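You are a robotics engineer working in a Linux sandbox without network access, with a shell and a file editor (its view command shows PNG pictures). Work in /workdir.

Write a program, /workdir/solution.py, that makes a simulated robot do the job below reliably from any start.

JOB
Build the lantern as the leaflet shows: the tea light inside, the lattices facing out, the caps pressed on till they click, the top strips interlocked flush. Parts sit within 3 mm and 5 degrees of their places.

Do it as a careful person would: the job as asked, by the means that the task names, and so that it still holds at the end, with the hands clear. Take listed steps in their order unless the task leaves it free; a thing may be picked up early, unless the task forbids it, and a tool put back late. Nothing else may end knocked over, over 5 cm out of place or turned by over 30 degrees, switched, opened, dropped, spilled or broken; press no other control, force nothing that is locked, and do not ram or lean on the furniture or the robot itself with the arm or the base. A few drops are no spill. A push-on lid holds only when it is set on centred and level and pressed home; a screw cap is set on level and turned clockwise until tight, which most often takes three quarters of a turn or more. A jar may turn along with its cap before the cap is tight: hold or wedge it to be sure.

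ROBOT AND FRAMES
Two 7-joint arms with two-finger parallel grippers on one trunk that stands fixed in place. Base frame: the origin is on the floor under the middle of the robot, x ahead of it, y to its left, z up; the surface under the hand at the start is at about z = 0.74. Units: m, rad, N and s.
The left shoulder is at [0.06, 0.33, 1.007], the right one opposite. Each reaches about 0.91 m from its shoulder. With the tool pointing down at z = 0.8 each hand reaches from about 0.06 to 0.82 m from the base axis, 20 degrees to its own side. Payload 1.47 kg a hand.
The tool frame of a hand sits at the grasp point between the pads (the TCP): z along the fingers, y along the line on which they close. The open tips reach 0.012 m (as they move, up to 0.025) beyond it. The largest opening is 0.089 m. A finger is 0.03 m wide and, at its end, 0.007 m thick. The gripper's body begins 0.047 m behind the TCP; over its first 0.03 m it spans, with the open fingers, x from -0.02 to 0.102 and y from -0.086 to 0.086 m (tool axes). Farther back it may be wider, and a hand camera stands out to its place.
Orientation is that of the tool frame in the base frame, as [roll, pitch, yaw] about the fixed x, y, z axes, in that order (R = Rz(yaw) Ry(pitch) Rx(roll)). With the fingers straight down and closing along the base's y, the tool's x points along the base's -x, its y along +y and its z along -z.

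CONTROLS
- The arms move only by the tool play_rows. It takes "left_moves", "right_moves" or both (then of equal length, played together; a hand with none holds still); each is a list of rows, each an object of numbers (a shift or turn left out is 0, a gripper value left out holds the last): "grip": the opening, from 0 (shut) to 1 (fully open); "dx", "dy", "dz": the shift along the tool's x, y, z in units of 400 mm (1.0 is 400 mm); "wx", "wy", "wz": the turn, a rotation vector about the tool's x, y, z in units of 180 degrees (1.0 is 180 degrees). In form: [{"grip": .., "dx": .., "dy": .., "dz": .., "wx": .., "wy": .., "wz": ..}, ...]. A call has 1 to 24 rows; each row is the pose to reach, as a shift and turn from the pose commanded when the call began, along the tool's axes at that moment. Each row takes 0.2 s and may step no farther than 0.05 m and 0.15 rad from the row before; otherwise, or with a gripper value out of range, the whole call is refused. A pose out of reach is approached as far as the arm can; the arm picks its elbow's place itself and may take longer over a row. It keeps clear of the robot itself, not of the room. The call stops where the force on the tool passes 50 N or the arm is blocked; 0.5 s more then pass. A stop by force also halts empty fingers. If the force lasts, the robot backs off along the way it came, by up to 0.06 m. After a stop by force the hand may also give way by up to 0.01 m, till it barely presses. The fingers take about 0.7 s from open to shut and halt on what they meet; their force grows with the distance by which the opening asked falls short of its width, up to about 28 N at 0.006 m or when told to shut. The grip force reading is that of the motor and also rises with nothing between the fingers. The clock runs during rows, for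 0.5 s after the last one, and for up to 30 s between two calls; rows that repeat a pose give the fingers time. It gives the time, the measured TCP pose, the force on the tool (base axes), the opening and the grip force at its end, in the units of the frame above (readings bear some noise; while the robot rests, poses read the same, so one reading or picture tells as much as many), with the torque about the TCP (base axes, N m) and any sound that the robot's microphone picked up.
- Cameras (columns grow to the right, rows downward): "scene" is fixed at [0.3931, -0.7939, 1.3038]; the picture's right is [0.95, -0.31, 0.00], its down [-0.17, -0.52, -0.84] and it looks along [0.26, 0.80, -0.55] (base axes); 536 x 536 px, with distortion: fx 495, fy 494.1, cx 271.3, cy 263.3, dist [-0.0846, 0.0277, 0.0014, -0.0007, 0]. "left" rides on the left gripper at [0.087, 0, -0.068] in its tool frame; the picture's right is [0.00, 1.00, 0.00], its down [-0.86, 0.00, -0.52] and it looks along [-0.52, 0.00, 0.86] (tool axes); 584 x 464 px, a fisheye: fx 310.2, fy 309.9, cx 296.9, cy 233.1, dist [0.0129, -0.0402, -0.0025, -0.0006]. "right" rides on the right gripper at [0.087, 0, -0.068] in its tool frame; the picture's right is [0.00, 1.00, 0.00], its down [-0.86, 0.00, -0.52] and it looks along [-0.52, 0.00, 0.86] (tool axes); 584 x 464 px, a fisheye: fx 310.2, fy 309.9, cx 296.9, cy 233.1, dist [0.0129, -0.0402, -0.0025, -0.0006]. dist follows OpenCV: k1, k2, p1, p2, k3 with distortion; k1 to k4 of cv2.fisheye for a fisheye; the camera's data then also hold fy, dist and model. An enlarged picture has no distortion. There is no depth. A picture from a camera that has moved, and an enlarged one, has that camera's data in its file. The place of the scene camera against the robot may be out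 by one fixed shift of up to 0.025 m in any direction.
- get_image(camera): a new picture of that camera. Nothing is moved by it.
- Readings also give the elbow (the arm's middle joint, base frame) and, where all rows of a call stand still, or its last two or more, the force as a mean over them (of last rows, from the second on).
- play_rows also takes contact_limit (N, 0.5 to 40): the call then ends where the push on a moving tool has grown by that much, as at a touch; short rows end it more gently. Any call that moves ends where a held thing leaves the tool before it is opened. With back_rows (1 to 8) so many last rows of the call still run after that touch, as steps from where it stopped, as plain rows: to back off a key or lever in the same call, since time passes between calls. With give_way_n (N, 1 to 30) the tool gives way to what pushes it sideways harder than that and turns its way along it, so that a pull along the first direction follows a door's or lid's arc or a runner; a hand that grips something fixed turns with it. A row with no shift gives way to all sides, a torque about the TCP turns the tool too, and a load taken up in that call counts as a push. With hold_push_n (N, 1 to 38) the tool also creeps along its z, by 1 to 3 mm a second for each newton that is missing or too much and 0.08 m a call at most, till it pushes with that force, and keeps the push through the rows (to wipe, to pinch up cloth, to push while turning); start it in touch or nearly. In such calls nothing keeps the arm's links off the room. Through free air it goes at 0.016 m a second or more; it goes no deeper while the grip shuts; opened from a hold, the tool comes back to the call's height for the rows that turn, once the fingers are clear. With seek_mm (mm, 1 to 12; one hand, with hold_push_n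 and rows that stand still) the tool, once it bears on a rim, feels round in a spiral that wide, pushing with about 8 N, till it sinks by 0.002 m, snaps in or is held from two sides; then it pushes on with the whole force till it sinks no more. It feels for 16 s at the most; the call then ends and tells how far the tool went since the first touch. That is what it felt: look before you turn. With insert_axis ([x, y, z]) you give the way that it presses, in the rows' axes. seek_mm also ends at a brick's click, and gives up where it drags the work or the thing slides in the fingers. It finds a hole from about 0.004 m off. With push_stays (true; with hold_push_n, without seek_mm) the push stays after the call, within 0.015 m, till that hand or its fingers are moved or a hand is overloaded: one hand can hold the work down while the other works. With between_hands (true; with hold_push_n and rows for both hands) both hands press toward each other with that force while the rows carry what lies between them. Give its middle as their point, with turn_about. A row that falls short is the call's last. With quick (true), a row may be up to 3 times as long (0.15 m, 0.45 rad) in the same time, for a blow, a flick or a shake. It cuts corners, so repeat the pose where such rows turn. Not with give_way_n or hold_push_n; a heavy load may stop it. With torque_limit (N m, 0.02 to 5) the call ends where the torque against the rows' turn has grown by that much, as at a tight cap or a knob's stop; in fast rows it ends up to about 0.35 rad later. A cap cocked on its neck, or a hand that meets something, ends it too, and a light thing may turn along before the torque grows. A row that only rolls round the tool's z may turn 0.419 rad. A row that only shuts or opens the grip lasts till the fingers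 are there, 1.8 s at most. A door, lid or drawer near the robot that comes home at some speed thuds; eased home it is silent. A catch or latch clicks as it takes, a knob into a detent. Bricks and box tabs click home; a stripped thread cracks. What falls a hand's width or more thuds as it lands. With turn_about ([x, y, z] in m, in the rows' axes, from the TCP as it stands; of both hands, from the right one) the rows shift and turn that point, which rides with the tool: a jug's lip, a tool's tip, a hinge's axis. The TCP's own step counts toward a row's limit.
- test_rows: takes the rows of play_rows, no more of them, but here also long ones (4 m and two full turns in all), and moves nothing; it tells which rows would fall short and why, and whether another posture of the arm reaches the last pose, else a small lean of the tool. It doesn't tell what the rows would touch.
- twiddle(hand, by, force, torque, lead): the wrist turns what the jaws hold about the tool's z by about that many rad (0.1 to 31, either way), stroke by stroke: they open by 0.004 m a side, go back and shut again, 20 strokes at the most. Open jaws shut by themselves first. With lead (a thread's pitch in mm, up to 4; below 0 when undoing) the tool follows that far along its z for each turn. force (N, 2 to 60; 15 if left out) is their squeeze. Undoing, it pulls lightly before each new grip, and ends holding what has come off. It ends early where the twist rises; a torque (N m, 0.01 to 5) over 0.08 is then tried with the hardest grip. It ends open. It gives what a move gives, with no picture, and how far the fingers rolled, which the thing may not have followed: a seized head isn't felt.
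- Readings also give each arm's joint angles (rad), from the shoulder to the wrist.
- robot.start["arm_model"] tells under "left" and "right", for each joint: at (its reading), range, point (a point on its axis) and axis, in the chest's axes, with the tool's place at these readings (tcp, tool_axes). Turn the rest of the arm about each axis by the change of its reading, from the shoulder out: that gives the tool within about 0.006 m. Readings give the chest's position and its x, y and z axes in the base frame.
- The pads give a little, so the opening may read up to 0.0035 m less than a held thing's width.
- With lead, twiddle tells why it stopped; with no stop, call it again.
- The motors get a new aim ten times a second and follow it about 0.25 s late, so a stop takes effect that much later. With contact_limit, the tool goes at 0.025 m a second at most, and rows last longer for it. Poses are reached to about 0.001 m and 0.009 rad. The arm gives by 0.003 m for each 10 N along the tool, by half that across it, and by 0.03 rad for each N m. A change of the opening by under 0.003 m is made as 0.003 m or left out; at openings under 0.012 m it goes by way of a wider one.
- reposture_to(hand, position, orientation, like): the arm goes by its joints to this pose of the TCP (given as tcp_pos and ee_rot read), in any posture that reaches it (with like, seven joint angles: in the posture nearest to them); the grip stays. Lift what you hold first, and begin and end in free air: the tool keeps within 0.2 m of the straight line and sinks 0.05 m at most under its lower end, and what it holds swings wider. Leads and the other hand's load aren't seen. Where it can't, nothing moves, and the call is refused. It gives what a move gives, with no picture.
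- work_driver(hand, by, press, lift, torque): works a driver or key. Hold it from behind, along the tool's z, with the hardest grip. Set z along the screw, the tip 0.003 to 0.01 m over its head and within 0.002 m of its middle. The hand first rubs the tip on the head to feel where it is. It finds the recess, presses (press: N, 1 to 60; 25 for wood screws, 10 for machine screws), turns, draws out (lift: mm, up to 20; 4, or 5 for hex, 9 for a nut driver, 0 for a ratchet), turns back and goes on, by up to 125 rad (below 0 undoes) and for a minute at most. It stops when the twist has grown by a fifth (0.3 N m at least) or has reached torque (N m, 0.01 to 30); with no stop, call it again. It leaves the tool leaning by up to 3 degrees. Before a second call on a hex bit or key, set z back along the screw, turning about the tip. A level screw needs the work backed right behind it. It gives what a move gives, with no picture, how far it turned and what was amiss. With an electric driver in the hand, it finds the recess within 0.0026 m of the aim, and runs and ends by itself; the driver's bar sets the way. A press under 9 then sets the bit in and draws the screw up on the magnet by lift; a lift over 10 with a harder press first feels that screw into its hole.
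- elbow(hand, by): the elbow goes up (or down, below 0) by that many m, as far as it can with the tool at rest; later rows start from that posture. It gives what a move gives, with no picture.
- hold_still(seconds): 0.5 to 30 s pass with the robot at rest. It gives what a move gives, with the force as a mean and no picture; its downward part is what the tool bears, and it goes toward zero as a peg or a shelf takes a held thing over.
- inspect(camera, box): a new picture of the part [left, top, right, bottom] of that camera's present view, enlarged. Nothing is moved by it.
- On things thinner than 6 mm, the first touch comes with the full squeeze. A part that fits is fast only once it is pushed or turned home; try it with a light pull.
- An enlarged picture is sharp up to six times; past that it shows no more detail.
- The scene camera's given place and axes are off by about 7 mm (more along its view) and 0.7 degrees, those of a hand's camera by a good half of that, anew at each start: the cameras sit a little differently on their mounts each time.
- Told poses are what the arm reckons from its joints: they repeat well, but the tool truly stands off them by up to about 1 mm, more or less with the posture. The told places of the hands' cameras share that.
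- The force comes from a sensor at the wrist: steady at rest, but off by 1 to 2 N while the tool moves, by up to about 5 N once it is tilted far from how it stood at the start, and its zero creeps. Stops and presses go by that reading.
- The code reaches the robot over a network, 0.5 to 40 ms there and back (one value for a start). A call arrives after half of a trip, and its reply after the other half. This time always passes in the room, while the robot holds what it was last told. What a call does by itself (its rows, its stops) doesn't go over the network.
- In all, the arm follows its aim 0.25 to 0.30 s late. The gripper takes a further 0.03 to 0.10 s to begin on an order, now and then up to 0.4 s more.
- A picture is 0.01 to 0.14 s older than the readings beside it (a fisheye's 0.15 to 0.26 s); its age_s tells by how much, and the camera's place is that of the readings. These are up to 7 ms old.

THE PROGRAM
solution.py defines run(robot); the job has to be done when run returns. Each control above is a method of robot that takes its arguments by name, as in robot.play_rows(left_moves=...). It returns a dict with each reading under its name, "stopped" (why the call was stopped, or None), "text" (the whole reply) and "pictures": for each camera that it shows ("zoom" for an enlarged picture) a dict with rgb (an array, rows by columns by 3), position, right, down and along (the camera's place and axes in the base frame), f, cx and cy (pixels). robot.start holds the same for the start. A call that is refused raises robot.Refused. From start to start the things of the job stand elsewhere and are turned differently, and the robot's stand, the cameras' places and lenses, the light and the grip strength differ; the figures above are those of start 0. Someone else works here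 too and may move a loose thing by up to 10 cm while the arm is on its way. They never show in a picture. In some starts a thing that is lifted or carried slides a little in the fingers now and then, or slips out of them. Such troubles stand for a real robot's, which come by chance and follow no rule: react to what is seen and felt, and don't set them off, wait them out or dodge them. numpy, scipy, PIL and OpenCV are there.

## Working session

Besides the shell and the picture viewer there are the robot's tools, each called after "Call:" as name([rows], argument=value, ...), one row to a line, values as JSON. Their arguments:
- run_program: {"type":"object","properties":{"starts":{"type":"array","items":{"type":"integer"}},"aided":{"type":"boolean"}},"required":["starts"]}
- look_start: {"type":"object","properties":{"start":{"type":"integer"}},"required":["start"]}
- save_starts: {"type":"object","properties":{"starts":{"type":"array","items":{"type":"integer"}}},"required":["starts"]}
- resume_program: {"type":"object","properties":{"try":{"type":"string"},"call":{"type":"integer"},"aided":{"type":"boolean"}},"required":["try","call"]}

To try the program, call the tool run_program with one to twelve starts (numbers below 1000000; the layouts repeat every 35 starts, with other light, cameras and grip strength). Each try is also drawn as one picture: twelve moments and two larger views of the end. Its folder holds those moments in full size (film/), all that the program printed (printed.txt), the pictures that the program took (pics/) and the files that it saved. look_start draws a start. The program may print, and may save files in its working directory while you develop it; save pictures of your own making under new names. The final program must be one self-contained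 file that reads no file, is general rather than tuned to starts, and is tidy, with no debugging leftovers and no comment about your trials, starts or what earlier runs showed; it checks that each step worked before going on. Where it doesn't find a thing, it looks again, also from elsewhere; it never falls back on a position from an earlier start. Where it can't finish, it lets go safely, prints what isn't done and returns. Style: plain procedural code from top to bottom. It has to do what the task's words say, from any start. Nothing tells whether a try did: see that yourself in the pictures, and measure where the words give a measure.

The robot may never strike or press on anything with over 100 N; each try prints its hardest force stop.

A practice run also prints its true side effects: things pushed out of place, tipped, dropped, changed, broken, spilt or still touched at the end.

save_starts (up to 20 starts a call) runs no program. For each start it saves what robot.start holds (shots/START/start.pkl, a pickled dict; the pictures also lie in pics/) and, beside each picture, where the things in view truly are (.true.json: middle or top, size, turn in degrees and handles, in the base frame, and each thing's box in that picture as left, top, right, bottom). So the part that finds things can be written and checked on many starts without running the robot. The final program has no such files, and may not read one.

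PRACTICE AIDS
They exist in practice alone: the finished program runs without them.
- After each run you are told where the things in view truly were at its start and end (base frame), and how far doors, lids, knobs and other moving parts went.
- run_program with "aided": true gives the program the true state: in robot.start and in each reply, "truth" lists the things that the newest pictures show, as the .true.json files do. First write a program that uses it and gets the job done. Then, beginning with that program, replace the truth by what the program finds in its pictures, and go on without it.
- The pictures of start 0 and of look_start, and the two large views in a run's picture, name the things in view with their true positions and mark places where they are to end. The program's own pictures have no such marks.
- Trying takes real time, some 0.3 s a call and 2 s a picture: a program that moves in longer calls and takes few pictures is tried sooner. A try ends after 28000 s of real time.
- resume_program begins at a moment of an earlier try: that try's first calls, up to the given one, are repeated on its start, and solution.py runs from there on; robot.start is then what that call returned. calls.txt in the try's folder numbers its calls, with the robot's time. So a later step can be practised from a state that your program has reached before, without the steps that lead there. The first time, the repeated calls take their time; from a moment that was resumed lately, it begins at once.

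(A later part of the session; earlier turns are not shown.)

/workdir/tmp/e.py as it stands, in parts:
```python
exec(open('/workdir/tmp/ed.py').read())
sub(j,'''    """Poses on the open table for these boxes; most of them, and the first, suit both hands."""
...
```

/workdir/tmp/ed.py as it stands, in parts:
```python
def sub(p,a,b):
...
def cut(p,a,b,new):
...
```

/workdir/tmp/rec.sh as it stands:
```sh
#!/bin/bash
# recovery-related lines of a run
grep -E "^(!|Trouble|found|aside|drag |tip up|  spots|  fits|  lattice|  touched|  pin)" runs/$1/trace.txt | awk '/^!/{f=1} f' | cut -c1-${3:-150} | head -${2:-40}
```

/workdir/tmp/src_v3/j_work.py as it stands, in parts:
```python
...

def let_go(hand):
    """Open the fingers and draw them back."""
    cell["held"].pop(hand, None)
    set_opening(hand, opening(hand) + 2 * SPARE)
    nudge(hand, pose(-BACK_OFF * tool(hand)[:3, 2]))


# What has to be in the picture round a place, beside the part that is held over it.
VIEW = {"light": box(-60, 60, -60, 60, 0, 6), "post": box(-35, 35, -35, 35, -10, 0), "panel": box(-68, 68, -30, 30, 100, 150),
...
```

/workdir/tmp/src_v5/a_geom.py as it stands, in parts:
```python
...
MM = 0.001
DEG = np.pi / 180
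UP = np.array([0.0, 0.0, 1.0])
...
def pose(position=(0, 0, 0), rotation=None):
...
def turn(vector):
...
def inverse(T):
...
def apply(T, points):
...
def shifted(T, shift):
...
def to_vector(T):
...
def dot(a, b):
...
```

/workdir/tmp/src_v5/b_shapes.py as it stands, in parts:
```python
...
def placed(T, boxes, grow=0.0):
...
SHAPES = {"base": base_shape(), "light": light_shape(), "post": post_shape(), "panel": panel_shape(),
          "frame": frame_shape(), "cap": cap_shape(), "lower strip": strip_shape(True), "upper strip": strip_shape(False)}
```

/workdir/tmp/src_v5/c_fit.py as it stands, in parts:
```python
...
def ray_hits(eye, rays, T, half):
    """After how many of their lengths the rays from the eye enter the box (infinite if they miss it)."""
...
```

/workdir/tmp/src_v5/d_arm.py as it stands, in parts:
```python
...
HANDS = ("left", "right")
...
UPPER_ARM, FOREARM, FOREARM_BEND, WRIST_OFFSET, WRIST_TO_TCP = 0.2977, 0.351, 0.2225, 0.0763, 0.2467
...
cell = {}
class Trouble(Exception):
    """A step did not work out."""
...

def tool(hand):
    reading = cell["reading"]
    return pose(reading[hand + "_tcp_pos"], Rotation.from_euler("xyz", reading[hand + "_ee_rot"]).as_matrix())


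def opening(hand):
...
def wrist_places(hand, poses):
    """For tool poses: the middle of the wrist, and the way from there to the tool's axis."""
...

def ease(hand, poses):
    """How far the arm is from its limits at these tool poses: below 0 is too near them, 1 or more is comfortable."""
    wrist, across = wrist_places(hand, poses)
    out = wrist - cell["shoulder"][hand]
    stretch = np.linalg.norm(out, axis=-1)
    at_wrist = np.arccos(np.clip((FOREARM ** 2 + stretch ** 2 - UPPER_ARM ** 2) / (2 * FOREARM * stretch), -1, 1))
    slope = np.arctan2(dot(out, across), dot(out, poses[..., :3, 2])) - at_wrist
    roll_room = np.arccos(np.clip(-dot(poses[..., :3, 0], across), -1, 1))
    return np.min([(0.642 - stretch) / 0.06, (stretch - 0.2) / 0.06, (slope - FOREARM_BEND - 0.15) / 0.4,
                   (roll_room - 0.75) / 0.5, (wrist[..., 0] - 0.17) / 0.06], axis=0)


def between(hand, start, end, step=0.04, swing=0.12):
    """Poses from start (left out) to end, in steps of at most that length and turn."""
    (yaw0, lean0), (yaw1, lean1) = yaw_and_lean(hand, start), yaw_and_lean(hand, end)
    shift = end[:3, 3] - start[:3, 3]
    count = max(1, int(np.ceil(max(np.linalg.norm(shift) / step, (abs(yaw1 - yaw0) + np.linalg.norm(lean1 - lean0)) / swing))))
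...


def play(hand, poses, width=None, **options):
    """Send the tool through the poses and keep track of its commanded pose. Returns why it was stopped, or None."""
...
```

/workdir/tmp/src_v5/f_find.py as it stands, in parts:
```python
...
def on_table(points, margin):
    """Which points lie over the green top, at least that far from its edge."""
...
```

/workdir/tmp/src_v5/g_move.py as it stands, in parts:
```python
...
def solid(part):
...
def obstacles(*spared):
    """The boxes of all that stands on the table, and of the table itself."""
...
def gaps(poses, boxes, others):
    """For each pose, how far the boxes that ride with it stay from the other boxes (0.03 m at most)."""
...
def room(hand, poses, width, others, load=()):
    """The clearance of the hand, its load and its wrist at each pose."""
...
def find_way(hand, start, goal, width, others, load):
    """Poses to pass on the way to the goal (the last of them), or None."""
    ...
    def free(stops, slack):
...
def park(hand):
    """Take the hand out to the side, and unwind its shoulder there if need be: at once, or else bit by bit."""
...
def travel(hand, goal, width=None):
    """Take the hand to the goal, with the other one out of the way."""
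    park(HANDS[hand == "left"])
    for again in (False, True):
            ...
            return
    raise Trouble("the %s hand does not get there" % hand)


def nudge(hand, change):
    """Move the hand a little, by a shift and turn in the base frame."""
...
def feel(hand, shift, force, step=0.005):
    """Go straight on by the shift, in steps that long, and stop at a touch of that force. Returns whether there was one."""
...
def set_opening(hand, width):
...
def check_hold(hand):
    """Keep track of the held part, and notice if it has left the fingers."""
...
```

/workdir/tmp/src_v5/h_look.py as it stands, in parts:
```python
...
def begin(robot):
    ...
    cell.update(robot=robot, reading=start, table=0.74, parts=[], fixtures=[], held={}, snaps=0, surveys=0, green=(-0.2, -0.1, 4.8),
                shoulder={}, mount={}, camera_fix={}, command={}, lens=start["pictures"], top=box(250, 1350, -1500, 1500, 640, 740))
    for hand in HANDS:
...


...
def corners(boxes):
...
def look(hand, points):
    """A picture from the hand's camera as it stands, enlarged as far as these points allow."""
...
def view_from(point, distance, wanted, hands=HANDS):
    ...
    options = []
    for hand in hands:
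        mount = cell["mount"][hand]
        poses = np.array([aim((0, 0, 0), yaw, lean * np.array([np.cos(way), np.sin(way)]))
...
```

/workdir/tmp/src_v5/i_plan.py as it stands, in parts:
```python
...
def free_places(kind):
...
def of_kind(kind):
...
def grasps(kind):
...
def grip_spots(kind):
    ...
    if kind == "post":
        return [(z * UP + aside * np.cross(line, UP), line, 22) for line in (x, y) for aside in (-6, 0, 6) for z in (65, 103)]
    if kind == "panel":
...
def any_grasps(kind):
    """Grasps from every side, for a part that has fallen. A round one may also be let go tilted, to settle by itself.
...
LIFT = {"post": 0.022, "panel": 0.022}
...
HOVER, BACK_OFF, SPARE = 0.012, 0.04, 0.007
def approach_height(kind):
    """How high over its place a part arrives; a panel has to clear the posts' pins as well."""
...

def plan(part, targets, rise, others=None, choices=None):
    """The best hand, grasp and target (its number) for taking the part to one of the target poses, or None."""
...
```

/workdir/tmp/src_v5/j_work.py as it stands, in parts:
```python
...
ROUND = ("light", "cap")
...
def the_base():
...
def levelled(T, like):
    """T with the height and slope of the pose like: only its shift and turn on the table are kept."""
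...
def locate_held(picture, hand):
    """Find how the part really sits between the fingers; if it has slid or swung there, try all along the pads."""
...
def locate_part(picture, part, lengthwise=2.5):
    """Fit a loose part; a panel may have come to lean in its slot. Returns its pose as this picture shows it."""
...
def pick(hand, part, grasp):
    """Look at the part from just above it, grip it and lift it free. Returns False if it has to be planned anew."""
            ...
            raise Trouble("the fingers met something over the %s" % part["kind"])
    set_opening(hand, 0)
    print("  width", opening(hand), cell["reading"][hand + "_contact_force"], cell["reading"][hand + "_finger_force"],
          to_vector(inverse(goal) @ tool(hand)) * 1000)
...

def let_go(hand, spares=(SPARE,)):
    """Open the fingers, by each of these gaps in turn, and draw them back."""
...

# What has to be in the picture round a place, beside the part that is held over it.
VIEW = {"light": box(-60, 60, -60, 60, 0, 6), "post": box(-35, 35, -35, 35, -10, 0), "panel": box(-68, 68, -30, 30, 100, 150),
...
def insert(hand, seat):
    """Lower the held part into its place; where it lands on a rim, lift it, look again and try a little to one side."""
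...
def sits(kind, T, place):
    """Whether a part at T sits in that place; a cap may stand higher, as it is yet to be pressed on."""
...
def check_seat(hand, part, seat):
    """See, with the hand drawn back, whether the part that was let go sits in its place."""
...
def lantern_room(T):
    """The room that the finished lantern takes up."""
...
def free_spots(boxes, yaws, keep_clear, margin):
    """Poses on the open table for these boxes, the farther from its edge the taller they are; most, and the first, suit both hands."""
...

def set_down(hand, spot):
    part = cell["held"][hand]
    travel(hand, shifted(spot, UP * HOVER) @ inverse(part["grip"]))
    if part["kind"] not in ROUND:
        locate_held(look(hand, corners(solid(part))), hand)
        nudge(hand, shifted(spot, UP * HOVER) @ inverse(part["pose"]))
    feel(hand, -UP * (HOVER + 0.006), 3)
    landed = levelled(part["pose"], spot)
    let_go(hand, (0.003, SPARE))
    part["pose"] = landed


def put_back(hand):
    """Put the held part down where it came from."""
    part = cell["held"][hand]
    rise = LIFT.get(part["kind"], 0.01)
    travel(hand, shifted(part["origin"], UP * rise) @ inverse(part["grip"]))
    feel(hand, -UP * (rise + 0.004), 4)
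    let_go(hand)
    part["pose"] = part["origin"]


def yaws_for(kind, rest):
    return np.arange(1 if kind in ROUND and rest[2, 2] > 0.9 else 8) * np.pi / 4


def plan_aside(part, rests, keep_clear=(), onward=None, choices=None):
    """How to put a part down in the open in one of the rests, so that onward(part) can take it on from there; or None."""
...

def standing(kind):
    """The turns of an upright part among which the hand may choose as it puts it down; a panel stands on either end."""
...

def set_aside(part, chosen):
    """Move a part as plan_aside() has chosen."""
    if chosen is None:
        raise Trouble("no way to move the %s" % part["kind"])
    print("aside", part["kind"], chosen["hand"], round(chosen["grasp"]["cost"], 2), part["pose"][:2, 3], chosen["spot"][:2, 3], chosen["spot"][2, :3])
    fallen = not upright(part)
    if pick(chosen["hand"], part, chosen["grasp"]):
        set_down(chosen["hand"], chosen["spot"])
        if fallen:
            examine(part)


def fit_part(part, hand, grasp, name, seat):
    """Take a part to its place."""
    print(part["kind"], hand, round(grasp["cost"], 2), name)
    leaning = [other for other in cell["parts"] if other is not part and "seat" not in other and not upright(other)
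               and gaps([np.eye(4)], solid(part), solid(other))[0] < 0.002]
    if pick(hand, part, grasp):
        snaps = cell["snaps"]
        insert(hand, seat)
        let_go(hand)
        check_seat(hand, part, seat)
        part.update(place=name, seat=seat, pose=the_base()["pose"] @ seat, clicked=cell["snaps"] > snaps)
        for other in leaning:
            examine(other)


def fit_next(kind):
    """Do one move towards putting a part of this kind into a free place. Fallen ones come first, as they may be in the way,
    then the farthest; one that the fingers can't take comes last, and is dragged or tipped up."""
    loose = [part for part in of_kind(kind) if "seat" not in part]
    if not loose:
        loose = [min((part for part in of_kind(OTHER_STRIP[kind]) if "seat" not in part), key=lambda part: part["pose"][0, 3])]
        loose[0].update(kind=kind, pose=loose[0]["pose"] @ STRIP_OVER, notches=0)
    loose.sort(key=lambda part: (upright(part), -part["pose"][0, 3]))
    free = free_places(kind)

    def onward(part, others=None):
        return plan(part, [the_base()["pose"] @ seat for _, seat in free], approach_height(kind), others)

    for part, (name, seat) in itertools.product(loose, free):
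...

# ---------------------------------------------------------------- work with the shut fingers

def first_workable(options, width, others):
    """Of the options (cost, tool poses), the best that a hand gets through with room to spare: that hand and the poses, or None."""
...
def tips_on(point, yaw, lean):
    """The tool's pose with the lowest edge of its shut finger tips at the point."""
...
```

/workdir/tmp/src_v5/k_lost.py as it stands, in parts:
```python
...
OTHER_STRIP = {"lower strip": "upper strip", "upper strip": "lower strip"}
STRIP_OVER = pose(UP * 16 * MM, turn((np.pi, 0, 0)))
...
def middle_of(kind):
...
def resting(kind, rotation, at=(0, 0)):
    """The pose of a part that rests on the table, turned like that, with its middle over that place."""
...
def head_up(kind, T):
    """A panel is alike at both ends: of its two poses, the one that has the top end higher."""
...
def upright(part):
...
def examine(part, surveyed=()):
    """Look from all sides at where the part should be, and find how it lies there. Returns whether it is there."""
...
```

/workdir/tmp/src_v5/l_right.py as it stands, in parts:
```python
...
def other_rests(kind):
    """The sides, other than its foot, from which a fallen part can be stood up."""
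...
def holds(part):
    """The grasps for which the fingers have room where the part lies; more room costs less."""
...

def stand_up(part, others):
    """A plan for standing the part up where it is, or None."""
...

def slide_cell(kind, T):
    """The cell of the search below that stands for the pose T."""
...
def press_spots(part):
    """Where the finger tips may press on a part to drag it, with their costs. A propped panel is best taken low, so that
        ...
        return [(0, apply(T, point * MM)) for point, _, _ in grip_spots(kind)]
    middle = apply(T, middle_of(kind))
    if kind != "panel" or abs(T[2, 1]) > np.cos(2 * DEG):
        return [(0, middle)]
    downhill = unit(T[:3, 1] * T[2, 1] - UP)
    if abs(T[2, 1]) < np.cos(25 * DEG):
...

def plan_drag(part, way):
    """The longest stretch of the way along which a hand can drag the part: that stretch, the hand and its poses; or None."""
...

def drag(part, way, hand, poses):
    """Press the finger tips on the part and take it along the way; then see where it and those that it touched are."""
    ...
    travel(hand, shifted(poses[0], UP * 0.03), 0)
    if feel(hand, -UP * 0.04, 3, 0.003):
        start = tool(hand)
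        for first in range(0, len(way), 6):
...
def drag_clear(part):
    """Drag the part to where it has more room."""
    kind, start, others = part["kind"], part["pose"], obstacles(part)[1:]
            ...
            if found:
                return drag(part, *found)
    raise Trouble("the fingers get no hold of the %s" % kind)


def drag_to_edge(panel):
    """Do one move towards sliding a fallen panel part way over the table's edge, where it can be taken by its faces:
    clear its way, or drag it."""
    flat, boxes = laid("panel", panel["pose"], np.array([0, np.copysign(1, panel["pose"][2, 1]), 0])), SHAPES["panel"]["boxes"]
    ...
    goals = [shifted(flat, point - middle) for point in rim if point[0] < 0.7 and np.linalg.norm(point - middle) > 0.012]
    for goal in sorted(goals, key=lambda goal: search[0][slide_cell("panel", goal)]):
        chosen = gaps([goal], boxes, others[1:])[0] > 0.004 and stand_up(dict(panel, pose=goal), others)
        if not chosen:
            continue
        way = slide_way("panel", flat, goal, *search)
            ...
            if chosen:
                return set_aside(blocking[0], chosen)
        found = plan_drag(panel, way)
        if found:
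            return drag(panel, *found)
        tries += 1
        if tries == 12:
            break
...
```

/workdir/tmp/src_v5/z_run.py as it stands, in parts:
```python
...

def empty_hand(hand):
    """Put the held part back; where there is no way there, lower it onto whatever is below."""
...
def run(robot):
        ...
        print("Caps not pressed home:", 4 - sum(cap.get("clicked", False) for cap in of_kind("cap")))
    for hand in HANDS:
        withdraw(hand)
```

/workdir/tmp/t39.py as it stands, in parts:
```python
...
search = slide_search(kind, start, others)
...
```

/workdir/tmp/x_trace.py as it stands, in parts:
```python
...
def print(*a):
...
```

```bash
cd /workdir && for r in 142 143 144 145 147 154 155 160; do echo "=== $r"; bash tmp/rec.sh 032_start$r 34 130; done
```

```text
=== 142
! dropped post 11 25 [0.55 0.08 1.04]
Trouble: the post is not in the fingers
  spots [[0.55, 0.175, 0.761], [0.839, 0.214, 0.812], [0.869, 0.46, 0.918]] [39.84  8.63  6.41]
  fits [0.96 0.93 0.86 0.83 0.82 0.81 0.77 0.71] [0.83 0.42 0.81 0.64 0.4 ]
found post 0.96 [0.548, 0.1851, 0.7498] [ 1.   -0.02 -0.01] False
Trouble: the fingers get no hold of the post
Trouble: the fingers get no hold of the post
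Trouble: the fingers get no hold of the post
Trouble: the fingers get no hold of the post
Trouble: the fingers get no hold of the post
=== 143
! dropped post 5 18 [ 0.49 -0.08  0.92]
Trouble: the post is not in the fingers
  spots [[0.449, -0.019, 0.759], [0.789, -0.104, 0.813], [0.861, 0.132, 0.918]] [44.22  9.08  6.86]
  fits [0.96 0.96 0.96 0.86 0.81 0.8  0.77 0.77] [0.86 0.52 0.96 0.77 0.7 ]
found post 0.96 [0.4448, -0.0104, 0.752] [ 1. -0. -0.] False
aside post right 0.18 [ 0.48 -0.07] [ 0.42 -0.19] [0. 0. 1.]
aside post right 0.18 [ 0.48 -0.07] [ 0.42 -0.19] [0. 0. 1.]
  fits [0.97 0.97 0.96 0.96 0.96 0.96 0.96 0.95] [0.96 0.82 0.48 0.91 0.44]
found post 0.97 [0.4185, -0.1881, 0.8225] [-0. -0.  1.] False
Trouble: the post is not in the fingers
  spots [[0.473, -0.072, 0.817], [0.79, -0.104, 0.811], [0.862, 0.131, 0.917]] [43.45  8.03  4.81]
  fits [0.97 0.96 0.96 0.96 0.96 0.94 0.9  0.88] [0.96 0.96 0.65 0.85 0.39]
found post 0.97 [0.4715, -0.0693, 0.8225] [ 0. -0.  1.] False
! dropped panel 5 14 [0.55 0.13 1.03]
Trouble: the panel is not in the fingers
  spots [[0.697, 0.305, 0.762], [0.493, -0.698, 0.924], [0.862, -0.112, 0.939]] [58.02 12.94  6.12]
  fits [1.05 1.05 1.05 1.05 1.05 1.05 1.05 1.05] [1.05 0.45 0.54 1.05 0.62]
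  lattice 293 1770 0 0 0.6403925
found panel 1.05 [0.7011, 0.3075, 0.744] [ 0. -1.  0.] False
drag panel left 29 [0.701, 0.307] [-0.005, 0.227, 0.0] -1.0
  fits [1.05 1.05 1.05 1.05 1.05 1.05 1.05 1.05] [ 1.05 -0.03  0.44  1.05  0.66]
  lattice 397 780 0 0 0.6403925
found panel 1.05 [0.6967, 0.5344, 0.744] [ 0. -1.  0.] False
aside panel left 1.2 [0.68 0.47] [0.4  0.05] [0. 0. 1.]
  fits [1.04 1.04 1.04 1.04 1.04 1.03 1.03 1.03] [1.04 1.04 0.6  0.65 0.23]
  lattice -179 317 177 369 0.6403925
found panel 1.04 [0.4027, 0.0452, 0.803] [0. 0. 1.] False
Trouble: the panel is not in the fingers
  spots [[0.38, 0.141, 0.757], [0.507, -0.704, 0.916], [0.329, 0.094, 0.754]] [21.8  17.7   6.32]
  fits [0.44 0.42 0.41 0.4  0.33 0.33 0.32 0.31] [0.31 0.29 0.32 0.42 0.26]
  fits [0.98 0.98 0.98 0.98 0.98 0.98 0.69 0.64] [0.58 0.36 0.36 0.69 0.5 ]
  lattice -1171 2080 0 0 0.6403925
found panel 0.98 [0.3435, 0.1424, 0.7542] [0.02 0.98 0.19] False
aside panel left 1.33 [0.29 0.18] [ 0.5  -0.31] [-1. -0.  0.]
=== 144
! dropped post 9 28 [0.53 0.02 1.04]
Trouble: the post is not in the fingers
  spots [[0.88, 0.044, 0.808], [0.944, 0.28, 0.917], [0.816, -0.673, 0.884]] [7.05 5.   2.26]
  fits [0.7  0.62 0.42 0.41 0.37 0.36 0.35 0.34] [ 0.16 -0.16  0.25  0.7   0.62]
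  fits [0.68 0.67 0.67 0.67 0.66 0.65 0.65 0.65] [ 0.05  0.54  0.05  0.63 -0.14]
  fits [0.62 0.44 0.44 0.43 0.42 0.37 0.37 0.36] [0.05 0.43 0.05 0.   0.24]
  fits [0.61 0.56 0.54 0.52 0.49 0.48 0.48 0.47] [0.46 0.43 0.25 0.61 0.54]
Trouble: the post is not to be found
  spots [[0.814, -0.671, 0.883], [0.81, -0.647, 0.934], [0.879, 0.044, 0.808]] [5.9  4.71 4.47]
  fits [0.58 0.58 0.55 0.53 0.5  0.49 0.48 0.47] [0.41 0.05 0.05 0.49 0.55]
Trouble: no place to look from
Trouble: no place to look from
Trouble: no place to look from
Trouble: the post is not to be found
  spots [[0.82, -0.676, 0.886], [0.88, 0.046, 0.808], [0.527, -0.679, 0.934]] [5.49 4.23 4.06]
  fits [0.47 0.39 0.38 0.31 0.29 0.28 0.28 0.27] [0.28 0.02 0.27 0.47 0.29]
  fits [0.72 0.71 0.7  0.69 0.68 0.68 0.68 0.67] [0.05 0.55 0.05 0.58 0.67]
  fits [0.48 0.45 0.43 0.41 0.41 0.4  0.4  0.39] [0.05 0.35 0.3  0.05 0.  ]
  fits [0.62 0.58 0.56 0.53 0.51 0.46 0.41 0.39] [0.56 0.53 0.29 0.62 0.09]
Trouble: the post is not to be found
  spots [[0.819, -0.674, 0.886], [0.532, -0.683, 0.919], [0.88, 0.045, 0.807]] [5.18 5.12 3.92]
  fits [0.41 0.4  0.4  0.4  0.34 0.32 0.31 0.26] [ 0.4  -0.06  0.25  0.4   0.4 ]
  fits [0.78 0.78 0.78 0.74 0.74 0.74 0.73 0.72] [0.05 0.67 0.05 0.74 0.78]
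found post 0.78 [0.9155, 0.0811, 0.8091] [-0.3  -0.84  0.46] False
Trouble: the post does not go into its place
=== 145
! dropped panel 3 16 [0.68 0.26 1.03]
Trouble: the panel is not in the fingers
  spots [[0.744, 0.276, 0.768], [0.569, -0.668, 0.905], [0.66, -0.735, 0.823]] [63.67 19.43  7.73]
  fits [0.51 0.44 0.44 0.44 0.41 0.38 0.34 0.33] [0.32 0.33 0.25 0.44 0.41]
  fits [0.37 0.35 0.32 0.31 0.3  0.29 0.29 0.25] [ 0.35  0.37  0.3   0.29 -0.21]
  fits [0.33 0.33 0.32 0.32 0.27 0.26 0.25 0.23] [ 0.25  0.27  0.32  0.23 -0.15]
  fits [0.96 0.96 0.96 0.96 0.88 0.87 0.75 0.74] [0.72 0.41 0.48 0.72 0.54]
  lattice 431 1453 0 0 0.5843524
found panel 0.96 [0.7205, 0.2776, 0.762] [-0.01 -1.    0.01] True
aside frame left -0.0 [0.72 0.47] [0.74 0.05] [0. 0. 1.]
drag panel left 39 [0.72, 0.278] [-0.032, 0.304, 0.0] -0.9553364891256059
  fits [1.05 1.05 1.05 1.05 1.05 1.05 1.05 1.05] [1.05 0.5  0.46 1.05 0.57]
  lattice 483 780 0 0 0.5843524
found panel 1.05 [0.7769, 0.4168, 0.7432] [ 0. -1.  0.] False
drag panel left 22 [0.777, 0.417] [-0.089, 0.165, 0.0] -0.9553364891256059
  fits [1.05 1.05 1.05 1.05 1.05 1.05 1.05 1.05] [1.05 0.4  0.41 1.05 0.5 ]
  lattice 0 0 501 780 0.5843524
found panel 1.05 [0.7725, 0.4321, 0.7432] [ 0. -1.  0.] False
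drag panel left 20 [0.772, 0.432] [-0.084, 0.15, 0.0] -0.9553364891256059
  fits [1.05 1.05 1.05 1.05 1.05 1.05 1.05 1.05] [1.05 0.39 0.51 1.05 0.51]
  lattice 0 0 509 780 0.5843524
found panel 1.05 [0.7534, 0.4576, 0.7432] [ 0. -1.  0.] False
drag panel left 16 [0.753, 0.458] [-0.065, 0.124, 0.0] -1.0
  fits [1.05 1.05 1.05 1.05 1.05 1.05 1.05 1.05] [1.05 0.42 0.48 1.05 0.52]
  lattice 0 0 405 780 0.5843524
found panel 1.05 [0.7163, 0.5482, 0.7432] [ 0. -1.  0.] False
drag panel left 5 [0.716, 0.548] [-0.028, 0.034, 0.0] -1.0
  fits [1.05 1.05 1.05 1.05 1.05 1.05 1.05 1.05] [1.05 0.41 0.47 1.05 0.59]
  lattice 447 780 0 0 0.5843524
found panel 1.05 [0.6869, 0.5835, 0.7432] [-0. -1.  0.] False
aside panel left 1.28 [0.75 0.59] [0.54 0.39] [0. 0. 1.]
  fits [1.   1.   1.   1.   1.   1.   1.   0.96] [0.72 0.34 0.29 0.72 0.55]
  lattice 0 0 -450 780 0.5843524
found panel 1.0 [0.5377, 0.3347, 0.7614] [0.01 1.   0.01] True
=== 147
! dropped post 5 16 [0.56 0.   1.06]
Trouble: the post is not in the fingers
  spots [[0.592, -0.153, 0.758], [0.864, 0.062, 0.812], [0.935, 0.299, 0.925]] [36.45  5.64  5.02]
  fits [0.98 0.95 0.95 0.95 0.95 0.95 0.79 0.78] [0.95 0.41 0.77 0.54 0.52]
found post 0.98 [0.59, -0.1567, 0.7517] [ 1. -0. -0.] False
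aside post right 0.36 [ 0.61 -0.09] [ 0.62 -0.09] [0. 0. 1.]
  fits [1.01 1.   1.   1.   1.   0.96 0.96 0.94] [0.94 1.   0.56 0.92 0.41]
found post 1.01 [0.6171, -0.0879, 0.8222] [ 0. -0.  1.] False
! dropped panel 4 38 [0.53 0.32 1.05]
Trouble: the panel is not in the fingers
  spots [[0.495, 0.326, 0.77], [0.531, -0.701, 0.926], [0.46, -0.691, 0.921]] [60.28  4.91  4.82]
  fits [0.93 0.92 0.92 0.92 0.88 0.88 0.87 0.79] [0.87 0.33 0.38 0.74 0.61]
  lattice 380 1241 0 0 0.56697524
found panel 0.93 [0.53, 0.3287, 0.7607] [-0.02 -1.    0.01] True
drag panel left 16 [0.53, 0.329] [-0.122, -0.007, 0.0] -1.0
  fits [0.77 0.77 0.76 0.76 0.75 0.73 0.54 0.53] [0.76 0.48 0.46 0.77 0.37]
  lattice 0 0 339 596 0.56697524
found panel 0.77 [0.4789, 0.3269, 0.7437] [-0. -1.  0.] False
drag panel left 9 [0.479, 0.327] [-0.071, -0.005, 0.0] -1.0
  fits [0.96 0.96 0.95 0.95 0.95 0.76 0.74 0.71] [0.7  0.46 0.51 0.71 0.51]
  lattice 0 0 506 780 0.56697524
found panel 0.96 [0.4707, 0.3249, 0.7539] [ 0.04 -0.99  0.16] False
drag panel left 8 [0.471, 0.325] [-0.063, -0.003, 0.0] -1.0
  fits [0.95 0.95 0.95 0.81 0.8  0.8  0.79 0.62] [0.8  0.41 0.5  0.79 0.05]
  lattice 0 0 504 780 0.56697524
found panel 0.95 [0.4714, 0.3267, 0.7538] [ 0.03 -0.98  0.18] False
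drag panel left 9 [0.471, 0.327] [-0.063, -0.005, 0.0] -1.0
  fits [0.89 0.89 0.82 0.8  0.73 0.73 0.73 0.71] [0.71 0.45 0.47 0.73 0.47]
  lattice 0 0 439 780 0.56697524
found panel 0.89 [0.4641, 0.325, 0.7556] [ 0.03 -0.98  0.17] False
drag panel left 8 [0.464, 0.325] [-0.056, -0.003, 0.0] -1.0
  fits [0.92 0.92 0.88 0.88 0.88 0.7  0.7  0.69] [0.7  0.49 0.43 0.69 0.57]
  lattice 509 780 0 0 0.56697524
found panel 0.92 [0.4565, 0.3237, 0.755] [ 0.04 -0.99  0.15] True
=== 154
! dropped post 4 10 [0.6  0.07 0.92]
Trouble: the post is not in the fingers
  spots [[0.543, 0.013, 0.764], [0.789, 0.099, 0.808], [0.832, 0.342, 0.921]] [20.    9.56  6.66]
  fits [0.78 0.78 0.76 0.75 0.75 0.7  0.7  0.69] [0.69 0.38 0.75 0.78 0.67]
found post 0.78 [0.5627, 0.0696, 0.7511] [ 0. -1. -0.] False
Trouble: the fingers get no hold of the post
Trouble: the fingers get no hold of the post
Trouble: the fingers get no hold of the post
Trouble: the fingers get no hold of the post
Trouble: the fingers get no hold of the post
=== 155
! dropped post 6 15 [0.51 0.1  0.95]
Trouble: the post is not in the fingers
  spots [[0.457, 0.014, 0.772], [0.718, 0.066, 0.809], [0.761, 0.31, 0.92]] [16.09  9.65  7.24]
  fits [0.88 0.8  0.79 0.77 0.75 0.75 0.73 0.7 ] [0.77 0.53 0.58 0.75 0.88]
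found post 0.88 [0.5163, 0.0393, 0.7737] [1.   0.02 0.  ] False
Trouble: the fingers get no hold of the post
Trouble: the fingers get no hold of the post
Trouble: the fingers get no hold of the post
Trouble: the fingers get no hold of the post
=== 160
! dropped light 4 13 [0.46 0.19 0.82]
Trouble: the light is not in the fingers
  spots [[0.415, 0.227, 0.762], [0.432, -0.683, 0.91], [0.671, -0.716, 0.937]] [24.66  7.58  6.32]
  fits [1.04 1.04 1.04 1.04 1.04 1.03 1.03 1.03] [1.03 1.02 0.29 1.02 0.87]
found light 1.04 [0.4071, 0.2311, 0.7591] [-0.84  0.55 -0.  ] False
Trouble: the right hand does not get there
Trouble: the right hand does not get there
Trouble: the right hand does not get there
Trouble: the right hand does not get there
```

```bash
cd /workdir && cat > tmp/p1.py <<'EOF'
exec(open('tmp/ed.py').read())
k,l,z='src/k_lost.py','src/l_right.py','src/z_run.py'
# A
cut(d,'def ease(','def between(','''def ease(hand, poses):
    """How far the arm is from its limits at these tool poses: below 0 is too near them, 1 or more is comfortable."""
    wrist, across = wrist_places(hand, poses)
    out = wrist - cell["shoulder"][hand]
    stretch = np.linalg.norm(out, axis=-1)
    at_wrist = np.arccos(np.clip((FOREARM ** 2 + stretch ** 2 - UPPER_ARM ** 2) / (2 * FOREARM * stretch), -1, 1))
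    slope = np.arctan2(dot(out, across), dot(out, poses[..., :3, 2])) - at_wrist
    roll_room = np.arccos(np.clip(-dot(poses[..., :3, 0], across), -1, 1))
    elbow_room = np.linalg.norm(wrist - cell["shoulder"][other_hand(hand)], axis=-1)
    misses = [np.linalg.norm((poses - T) * (0.15, 0.15, 0.15, 1), axis=(-2, -1)) / 0.02 - 2 for T in cell["missed"][hand]]
    return np.min([(0.642 - stretch) / 0.06, (stretch - 0.2) / 0.06, (slope - FOREARM_BEND - 0.15) / 0.4,
                   (roll_room - 0.75) / 0.5, (wrist[..., 0] - 0.17) / 0.06, (elbow_room - 0.25) / 0.06] + misses, axis=0)


''')
sub(d,'def tool(hand):','''def other_hand(hand):
    return HANDS[hand == "left"]


def tool(hand):''')
sub(g,'park(HANDS[hand == "left"])','park(other_hand(hand))')
sub(g,'''    raise Trouble("the %s hand does not get there" % hand)''','''    cell["missed"][hand].append(goal)
    raise Trouble("the %s hand does not get there" % hand)''')
sub(g,'''"""Take the hand to the goal, with the other one out of the way."""''','''"""Take the hand to the goal, with the other one out of the way. A goal that it misses is shunned from then on."""''')
sub(h,'''shoulder={}, mount={},''','''missed={hand: [] for hand in HANDS}, shoulder={}, mount={},''')
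# plan: hands
sub(i,'def plan(part, targets, rise, others=None, choices=None):','def plan(part, targets, rise, others=None, choices=None, hands=HANDS):')
sub(i,'''    for hand in HANDS:
        at_pick''','''    for hand in hands:
        at_pick''')
sub(i,'''        return [(z * UP + aside * np.cross(line, UP), line, 22) for line in (x, y) for aside in (-6, 0, 6) for z in (65, 103)]''',
'''        spots = [(z * UP + aside * np.cross(line, UP), line, 22) for line in (x, y) for aside in (-6, 0, 6) for z in (8, 35, 65, 92, 117)]
        return spots + [(-7 * UP, line, 14) for line in (x, y)]''')
# pick
cut(j,'''    set_opening(hand, 0)
    print("  width"''','def let_go(','''    take_up(hand, part, grasp)
    return True


def lift_for(part, grasp):
    """The shift that takes a part free of where it was, once the fingers have shut on it."""
    T = part["pose"] @ grasp["closing"] @ inverse(grasp["pose"])
    trailing = max(cell["table"] - corners(placed(T, SHAPES[part["kind"]]["boxes"]))[:, 2].min(), 0)
    return (T[:3, 2] if T[2, 2] > np.cos(10 * DEG) else UP) * (LIFT.get(part["kind"], 0.01) + trailing)


def take_up(hand, part, grasp):
    """Shut the fingers on the part and lift it free."""
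    lift = lift_for(part, grasp)
    set_opening(hand, 0)
    print("  width", opening(hand), cell["reading"][hand + "_contact_force"], cell["reading"][hand + "_finger_force"])
    part.update(grip=inverse(grasp["pose"]), gripped=inverse(grasp["pose"]), thickness=grasp["thickness"],
                origin=levelled(part["pose"] @ grasp["closing"] @ inverse(grasp["pose"]), part["pose"]))
    cell["held"][hand] = part
    check_hold(hand)
    if feel(hand, lift, 10) or opening(hand) > grasp["thickness"] + 3 * MM:
        let_go(hand)
        part["lost"] = True
        raise Trouble("the %s did not come up as it should" % part["kind"])


''')
cut(j,'def let_go(','# What has to be in','''def let_go(hand):
    """Open the fingers and draw them back."""
    cell["held"].pop(hand, None)
    set_opening(hand, opening(hand) + 2 * SPARE)
    nudge(hand, pose(-BACK_OFF * tool(hand)[:3, 2]))


''')
cut(j,'def set_down(','def yaws_for(','''def set_down(hand, spot):
    """Lower the held part onto the table."""
    part = cell["held"][hand]
    travel(hand, shifted(spot, UP * HOVER) @ inverse(part["grip"]))
    if part["kind"] not in ROUND:
        locate_held(look(hand, corners(solid(part))), hand)
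        nudge(hand, shifted(spot, UP * HOVER) @ inverse(part["pose"]))
    feel(hand, -UP * (HOVER + 0.006), 3)
    del cell["held"][hand]
    part["pose"] = head_up(part["kind"], levelled(part["pose"], spot))


def put_back(hand):
    """Put the held part down where it came from; a fallen one will have to be looked for."""
    part = cell["held"][hand]
    rise = LIFT.get(part["kind"], 0.01)
    travel(hand, shifted(part["origin"], UP * rise) @ inverse(part["grip"]))
    feel(hand, -UP * (rise + 0.004), 4)
    let_go(hand)
    part["pose"] = part["origin"]
    part["lost"] = not upright(part)


''')
cut(j,'def plan_aside(','def standing(','''def plan_aside(part, rests, keep_clear=(), onward=None, choices=None, hands=HANDS):
    """How to put a part down in the open in one of the rests, so that onward(part) can take it on from there; or None."""
    kind, others = part["kind"], obstacles(part)
    rests = [shifted(resting(kind, rotation), -UP * cell["table"]) for rotation in rests]
    for margin in (0.026, 0.008):
        options, dead_ends = [], 0
        busy = others[1:] + placed(np.eye(4), list(keep_clear) + lantern_room(the_base()["pose"]), margin)
        for spot in free_spots(placed(rests[0], SHAPES[kind]["boxes"]), yaws_for(kind, rests[0]), busy, margin):
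            first = plan(part, spot @ rests, HOVER, others, choices, hands)
            if first:
                target = spot @ rests[first["target"]]
                there = dict(part, pose=head_up(kind, target), tool=target @ first["grasp"]["pose"])
                then = onward(there, others) if onward else dict(score=0)
                if then:
                    options.append(dict(first, score=first["score"] + then["score"], spot=target, then=then))
                dead_ends += not then
            if len(options) == 8 or dead_ends == 40:
                break
        for option in sorted(options, key=lambda option: -option["score"]):
            grasp = option["grasp"]
            if find_way(option["hand"], shifted(part["pose"] @ grasp["closing"], lift_for(part, grasp)),
                        shifted(option["spot"], UP * HOVER) @ grasp["pose"], grasp["thickness"], others,
                        placed(inverse(grasp["pose"]), SHAPES[kind]["boxes"])):
                return option
    return None


''')
cut(j,'def set_aside(','# ---------------------------------------------------------------- work with the shut','''def set_aside(part, chosen):
    """Move a part as plan_aside() has chosen."""
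    if chosen is None:
        raise Trouble("no way to move the %s" % part["kind"])
    print("aside", part["kind"], chosen["hand"], round(chosen["grasp"]["cost"], 2), part["pose"][:2, 3], chosen["spot"][:2, 3], chosen["spot"][2, :3])
    fallen = not upright(part)
    if pick(chosen["hand"], part, chosen["grasp"]):
        set_down(chosen["hand"], chosen["spot"])
        let_go(chosen["hand"])
        if fallen:
            examine(part)


def free_seats(kind):
    return [the_base()["pose"] @ seat for _, seat in free_places(kind)]


def plan_fit(part, others=None, choices=None, hands=HANDS):
    """How to take a part straight to a free place, or None."""
    return plan(part, free_seats(part["kind"]), approach_height(part["kind"]), others, choices, hands)


def fit_held(hand, target):
    """Put the held part into the free place of that number."""
    part, snaps = cell["held"][hand], cell["snaps"]
    name, seat = free_places(part["kind"])[target]
    print(part["kind"], hand, name)
    insert(hand, seat)
    let_go(hand)
    check_seat(hand, part, seat)
    part.update(place=name, seat=seat, pose=the_base()["pose"] @ seat, clicked=cell["snaps"] > snaps)


def fit_part(part, chosen):
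    """Take a part to its place as plan_fit() has chosen; then see how those lie that leant on it."""
    leaning = [other for other in cell["parts"] if other is not part and "seat" not in other and not upright(other)
               and gaps([np.eye(4)], solid(part), solid(other))[0] < 0.002]
    if pick(chosen["hand"], part, chosen["grasp"]):
        fit_held(chosen["hand"], chosen["target"])
        for other in leaning:
            examine(other)


''')
# right
cut(l,'def stand_up(','def slide_cell(','''def stand_up(part, others, choices=None, hands=HANDS):
    """A plan for standing the part up where it is, or None."""
    kind = part["kind"]
    targets = [resting(kind, turn(UP * yaw) @ rest, part["pose"][:2, 3]) for rest in standing(kind) for yaw in yaws_for(kind, rest)[:4]]
    return plan(part, targets, HOVER, others, choices or any_grasps(kind), hands)


def plan_righting(part):
    """How to put a part down so that it can be taken to its place, or else stood up, from there; or None."""
    kind = part["kind"]
    chosen = plan_aside(part, standing(kind), onward=plan_fit) if upright(part) else None
    choices = [] if chosen else holds(part)
    if choices:
        chosen = plan_aside(part, standing(kind), onward=plan_fit, choices=choices)
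    if choices and not chosen and not near_rest(part, other_rests(kind)):
        chosen = plan_aside(part, other_rests(kind), onward=stand_up, choices=choices)
    return chosen


def near_rest(part, rests):
    """Whether the part lies in one of the rests, and could be stood up from there."""
    return max(rest[2] @ part["pose"][2, :3] for rest in rests) > 0.9 and stand_up(part, obstacles(part)) is not None


# A panel does not stand safely by itself. So it is stood on the table between fingers that are open just this far,
# and these slide along its faces to its top.
CAGE = 0.0125


def facing(choices, side):
    """Those grasps of a panel that have the tool's y (1), or its opposite (-1), towards the paper."""
    return [grasp for grasp in choices if grasp["pose"][1, 1] * side > 0]


def top_grasps(side):
    return [grasp for grasp in facing(grasps("panel"), side) if grasp["closing"] is grasp["pose"]]


def useful_sides(panel):
    """The hands and sides with which a panel gets into a free place."""
    return [(hand, side) for hand, side in itertools.product(HANDS, (1, -1))
            if any(plan_fit(dict(panel, pose=T), obstacles(panel), top_grasps(side), [hand]) for T in free_seats("panel"))]


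def cage_way(T, start, grasp):
    """The tool's poses from the start, round the corner of the panel at T, to the grasp."""
    pads = pose(UP * 0.016)
    first, last = inverse(T) @ start @ pads, grasp["pose"] @ pads
    corner = np.array([np.clip(1.3 * first[0, 3], -0.048, 0.048), 0, 0.12])
    swing = to_vector(last @ inverse(first))[3:]
    return np.array([T @ pose((1 - f) ** 2 * first[:3, 3] + 2 * f * (1 - f) * corner + f ** 2 * last[:3, 3],
                              turn(f * swing) @ first[:3, :3]) @ inverse(pads) for f in np.arange(1, 23) / 22])


def plan_regrip(panel):
    """How to stand a fallen panel up and take it on from there in the same hand, or None."""
    def onward(stood, others):
        then = plan_fit(stood, others, top_grasps(side), [hand])
        if then:
            way = cage_way(stood["pose"], stood["tool"], then["grasp"])
            if ease(hand, way).min() > 0 and room(hand, way, CAGE, others + solid(stood)).min() > 1.5 * MM:
                return then
        return None

    choices = holds(panel)
    for hand, side in useful_sides(panel) if choices else []:
        chosen = facing(choices, side) and plan_aside(panel, standing("panel"), (), onward, facing(choices, side), [hand])
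        if chosen:
            return chosen
    return None


def fit_by_regrip(panel, chosen):
    """Take a fallen panel to its place as plan_regrip() has chosen."""
    hand, grasp = chosen["hand"], chosen["then"]["grasp"]
    print("regrip", hand, round(chosen["grasp"]["cost"], 2), panel["pose"][:2, 3], chosen["spot"][:2, 3], chosen["spot"][2, :3])
    if pick(hand, panel, chosen["grasp"]):
        set_down(hand, chosen["spot"])
        set_opening(hand, CAGE)
        if play(hand, cage_way(panel["pose"], cell["command"][hand], grasp), contact_limit=8):
            let_go(hand)
            panel["lost"] = True
            raise Trouble("the fingers do not slide along the panel")
        take_up(hand, panel, grasp)
        fit_held(hand, chosen["then"]["target"])


''')
sub(l,'''    middle = apply(T, middle_of(kind))
    if kind != "panel"''','''    middle = apply(T, middle_of(kind))
    if kind == "post" or kind.endswith("strip"):
        return [(2 * abs(along), middle + along * T[:3, 2 * (kind == "post")]) for along in (0, -0.025, 0.025, -0.05, 0.05)]
    if kind != "panel"''')
cut(l,'def plan_drag(','def drag(','''def top_of(part, spot):
    """The part's highest point round a spot, or None if it is not there."""
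    eyes = spot + [(x, y, 0.2) for x in (-0.005, 0, 0.005) for y in (-0.005, 0, 0.005)]
    drop = min(ray_hits(eyes, -UP, *B).min() for B in solid(part))
    return spot + UP * (0.2 - drop) if np.isfinite(drop) else None


def plan_drag(part, way):
    """The longest stretch of the way along which a hand can drag the part: that stretch, the hand and its poses; or None."""
    tops = [(cost, top_of(part, spot)) for cost, spot in press_spots(part)]
    for count in (60, 36, 24, 14, 8, 4):
        options = [(cost + lean, np.array([shifted(tips_on(top, yaw, lean), shift) for shift in way[:count]]))
                   for cost, top in tops if top is not None and on_table(top + way[:count], 0).all()
                   for lean in (0.0, 0.3, 0.6) for yaw in np.arange(12) * np.pi / 6]
        found = first_workable(options, 0, obstacles(part)[1:])
        if found:
            return (way[:count], *found)
    return None


''')
sub(l,'''    if feel(hand, -UP * 0.04, 3, 0.003):
        start''','''    planned = apply(part["pose"], middle_of(part["kind"]))
    seen = apply(locate_part(look(hand, corners(solid(part))), part), middle_of(part["kind"]))
    if np.linalg.norm(seen - planned) < 0.006 and feel(hand, -UP * 0.04, 3, 0.003):
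        start''')
sub(l,'''    """Drag the part to where it has more room."""''','''    """Drag the part to where it has more room. Returns whether there was a way to."""''')
sub(l,'''                return drag(part, *found)
    raise Trouble("the fingers get no hold of the %s" % kind)''','''                drag(part, *found)
                return True
    return False''')
sub(l,'''    clear its way, or drag it."""''','''    clear its way, or drag it. Returns whether there was one."""''')
sub(l,'''    for goal in sorted(goals, key=lambda goal: search[0][slide_cell("panel", goal)]):
        chosen = gaps([goal], boxes, others[1:])[0] > 0.004 and stand_up(dict(panel, pose=goal), others)
        if not chosen:
            continue''','''    sides = useful_sides(panel) or list(itertools.product(HANDS, (1, -1)))
    for goal in sorted(goals, key=lambda goal: search[0][slide_cell("panel", goal)]):
        if gaps([goal], boxes, others[1:])[0] < 0.004 or not any(
                stand_up(dict(panel, pose=goal), others, facing(any_grasps("panel"), side), [hand]) for hand, side in sides):
            continue''')
sub(l,'''                return set_aside(blocking[0], chosen)
        found = plan_drag(panel, way)
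        if found:
            return drag(panel, *found)''','''                set_aside(blocking[0], chosen)
                return True
        found = plan_drag(panel, way)
        if found:
            drag(panel, *found)
            return True''')
sub(z,'''def empty_hand(hand):''','''def advance(part):
    """Take a part to its place, or else put it where it can be taken on from. Returns whether there was a way to."""
    ways = [(plan_fit, fit_part), (plan_righting, set_aside)]
    if part["kind"] == "panel" and not upright(part):
        ways.insert(1, (plan_regrip, fit_by_regrip))
    for make_plan, carry_out in ways:
        chosen = make_plan(part)
        if chosen:
            carry_out(part, chosen)
            return True
    return False


def fit_next(kind):
    """Do one move towards putting a part of this kind into a free place. Fallen ones come first, as they may be in the way,
    then the farthest. One that the fingers can't take is dragged: at once if it is by the lantern, or else last."""
    loose = [part for part in of_kind(kind) if "seat" not in part]
    if not loose:
        loose = [min((part for part in of_kind(OTHER_STRIP[kind]) if "seat" not in part), key=lambda part: part["pose"][0, 3])]
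        loose[0].update(kind=kind, pose=loose[0]["pose"] @ STRIP_OVER, notches=0)
    loose.sort(key=lambda part: (upright(part), -part["pose"][0, 3]))
    for part, (name, seat) in itertools.product(loose, free_places(kind)):
        if sits(kind, part["pose"], the_base()["pose"] @ seat):
            part.update(place=name, seat=seat, pose=the_base()["pose"] @ seat, clicked=False)
            return
    shove = drag_to_edge if kind == "panel" else drag_clear
    for part in loose:
        by_lantern = gaps([np.eye(4)], solid(part), lantern_room(the_base()["pose"]))[0] < 0.025
        if advance(part) or by_lantern and not upright(part) and shove(part):
            return
    if not any(shove(part) for part in loose):
        raise Trouble("the fingers get no hold of the %s" % kind)


def empty_hand(hand):''')
EOF
python3 tmp/p1.py && bash tmp/build.sh && grep -n "set_down\|let_go" src/*.py
```

```text
src/j_work.py:150:        let_go(hand)
src/j_work.py:155:def let_go(hand):
src/j_work.py:265:def set_down(hand, spot):
src/j_work.py:283:    let_go(hand)
src/j_work.py:333:        set_down(chosen["hand"], chosen["spot"])
src/j_work.py:334:        let_go(chosen["hand"])
src/j_work.py:354:    let_go(hand)
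src/l_right.py:106:        set_down(hand, chosen["spot"])
src/l_right.py:109:            let_go(hand)
src/z_run.py:47:            let_go(hand)
```

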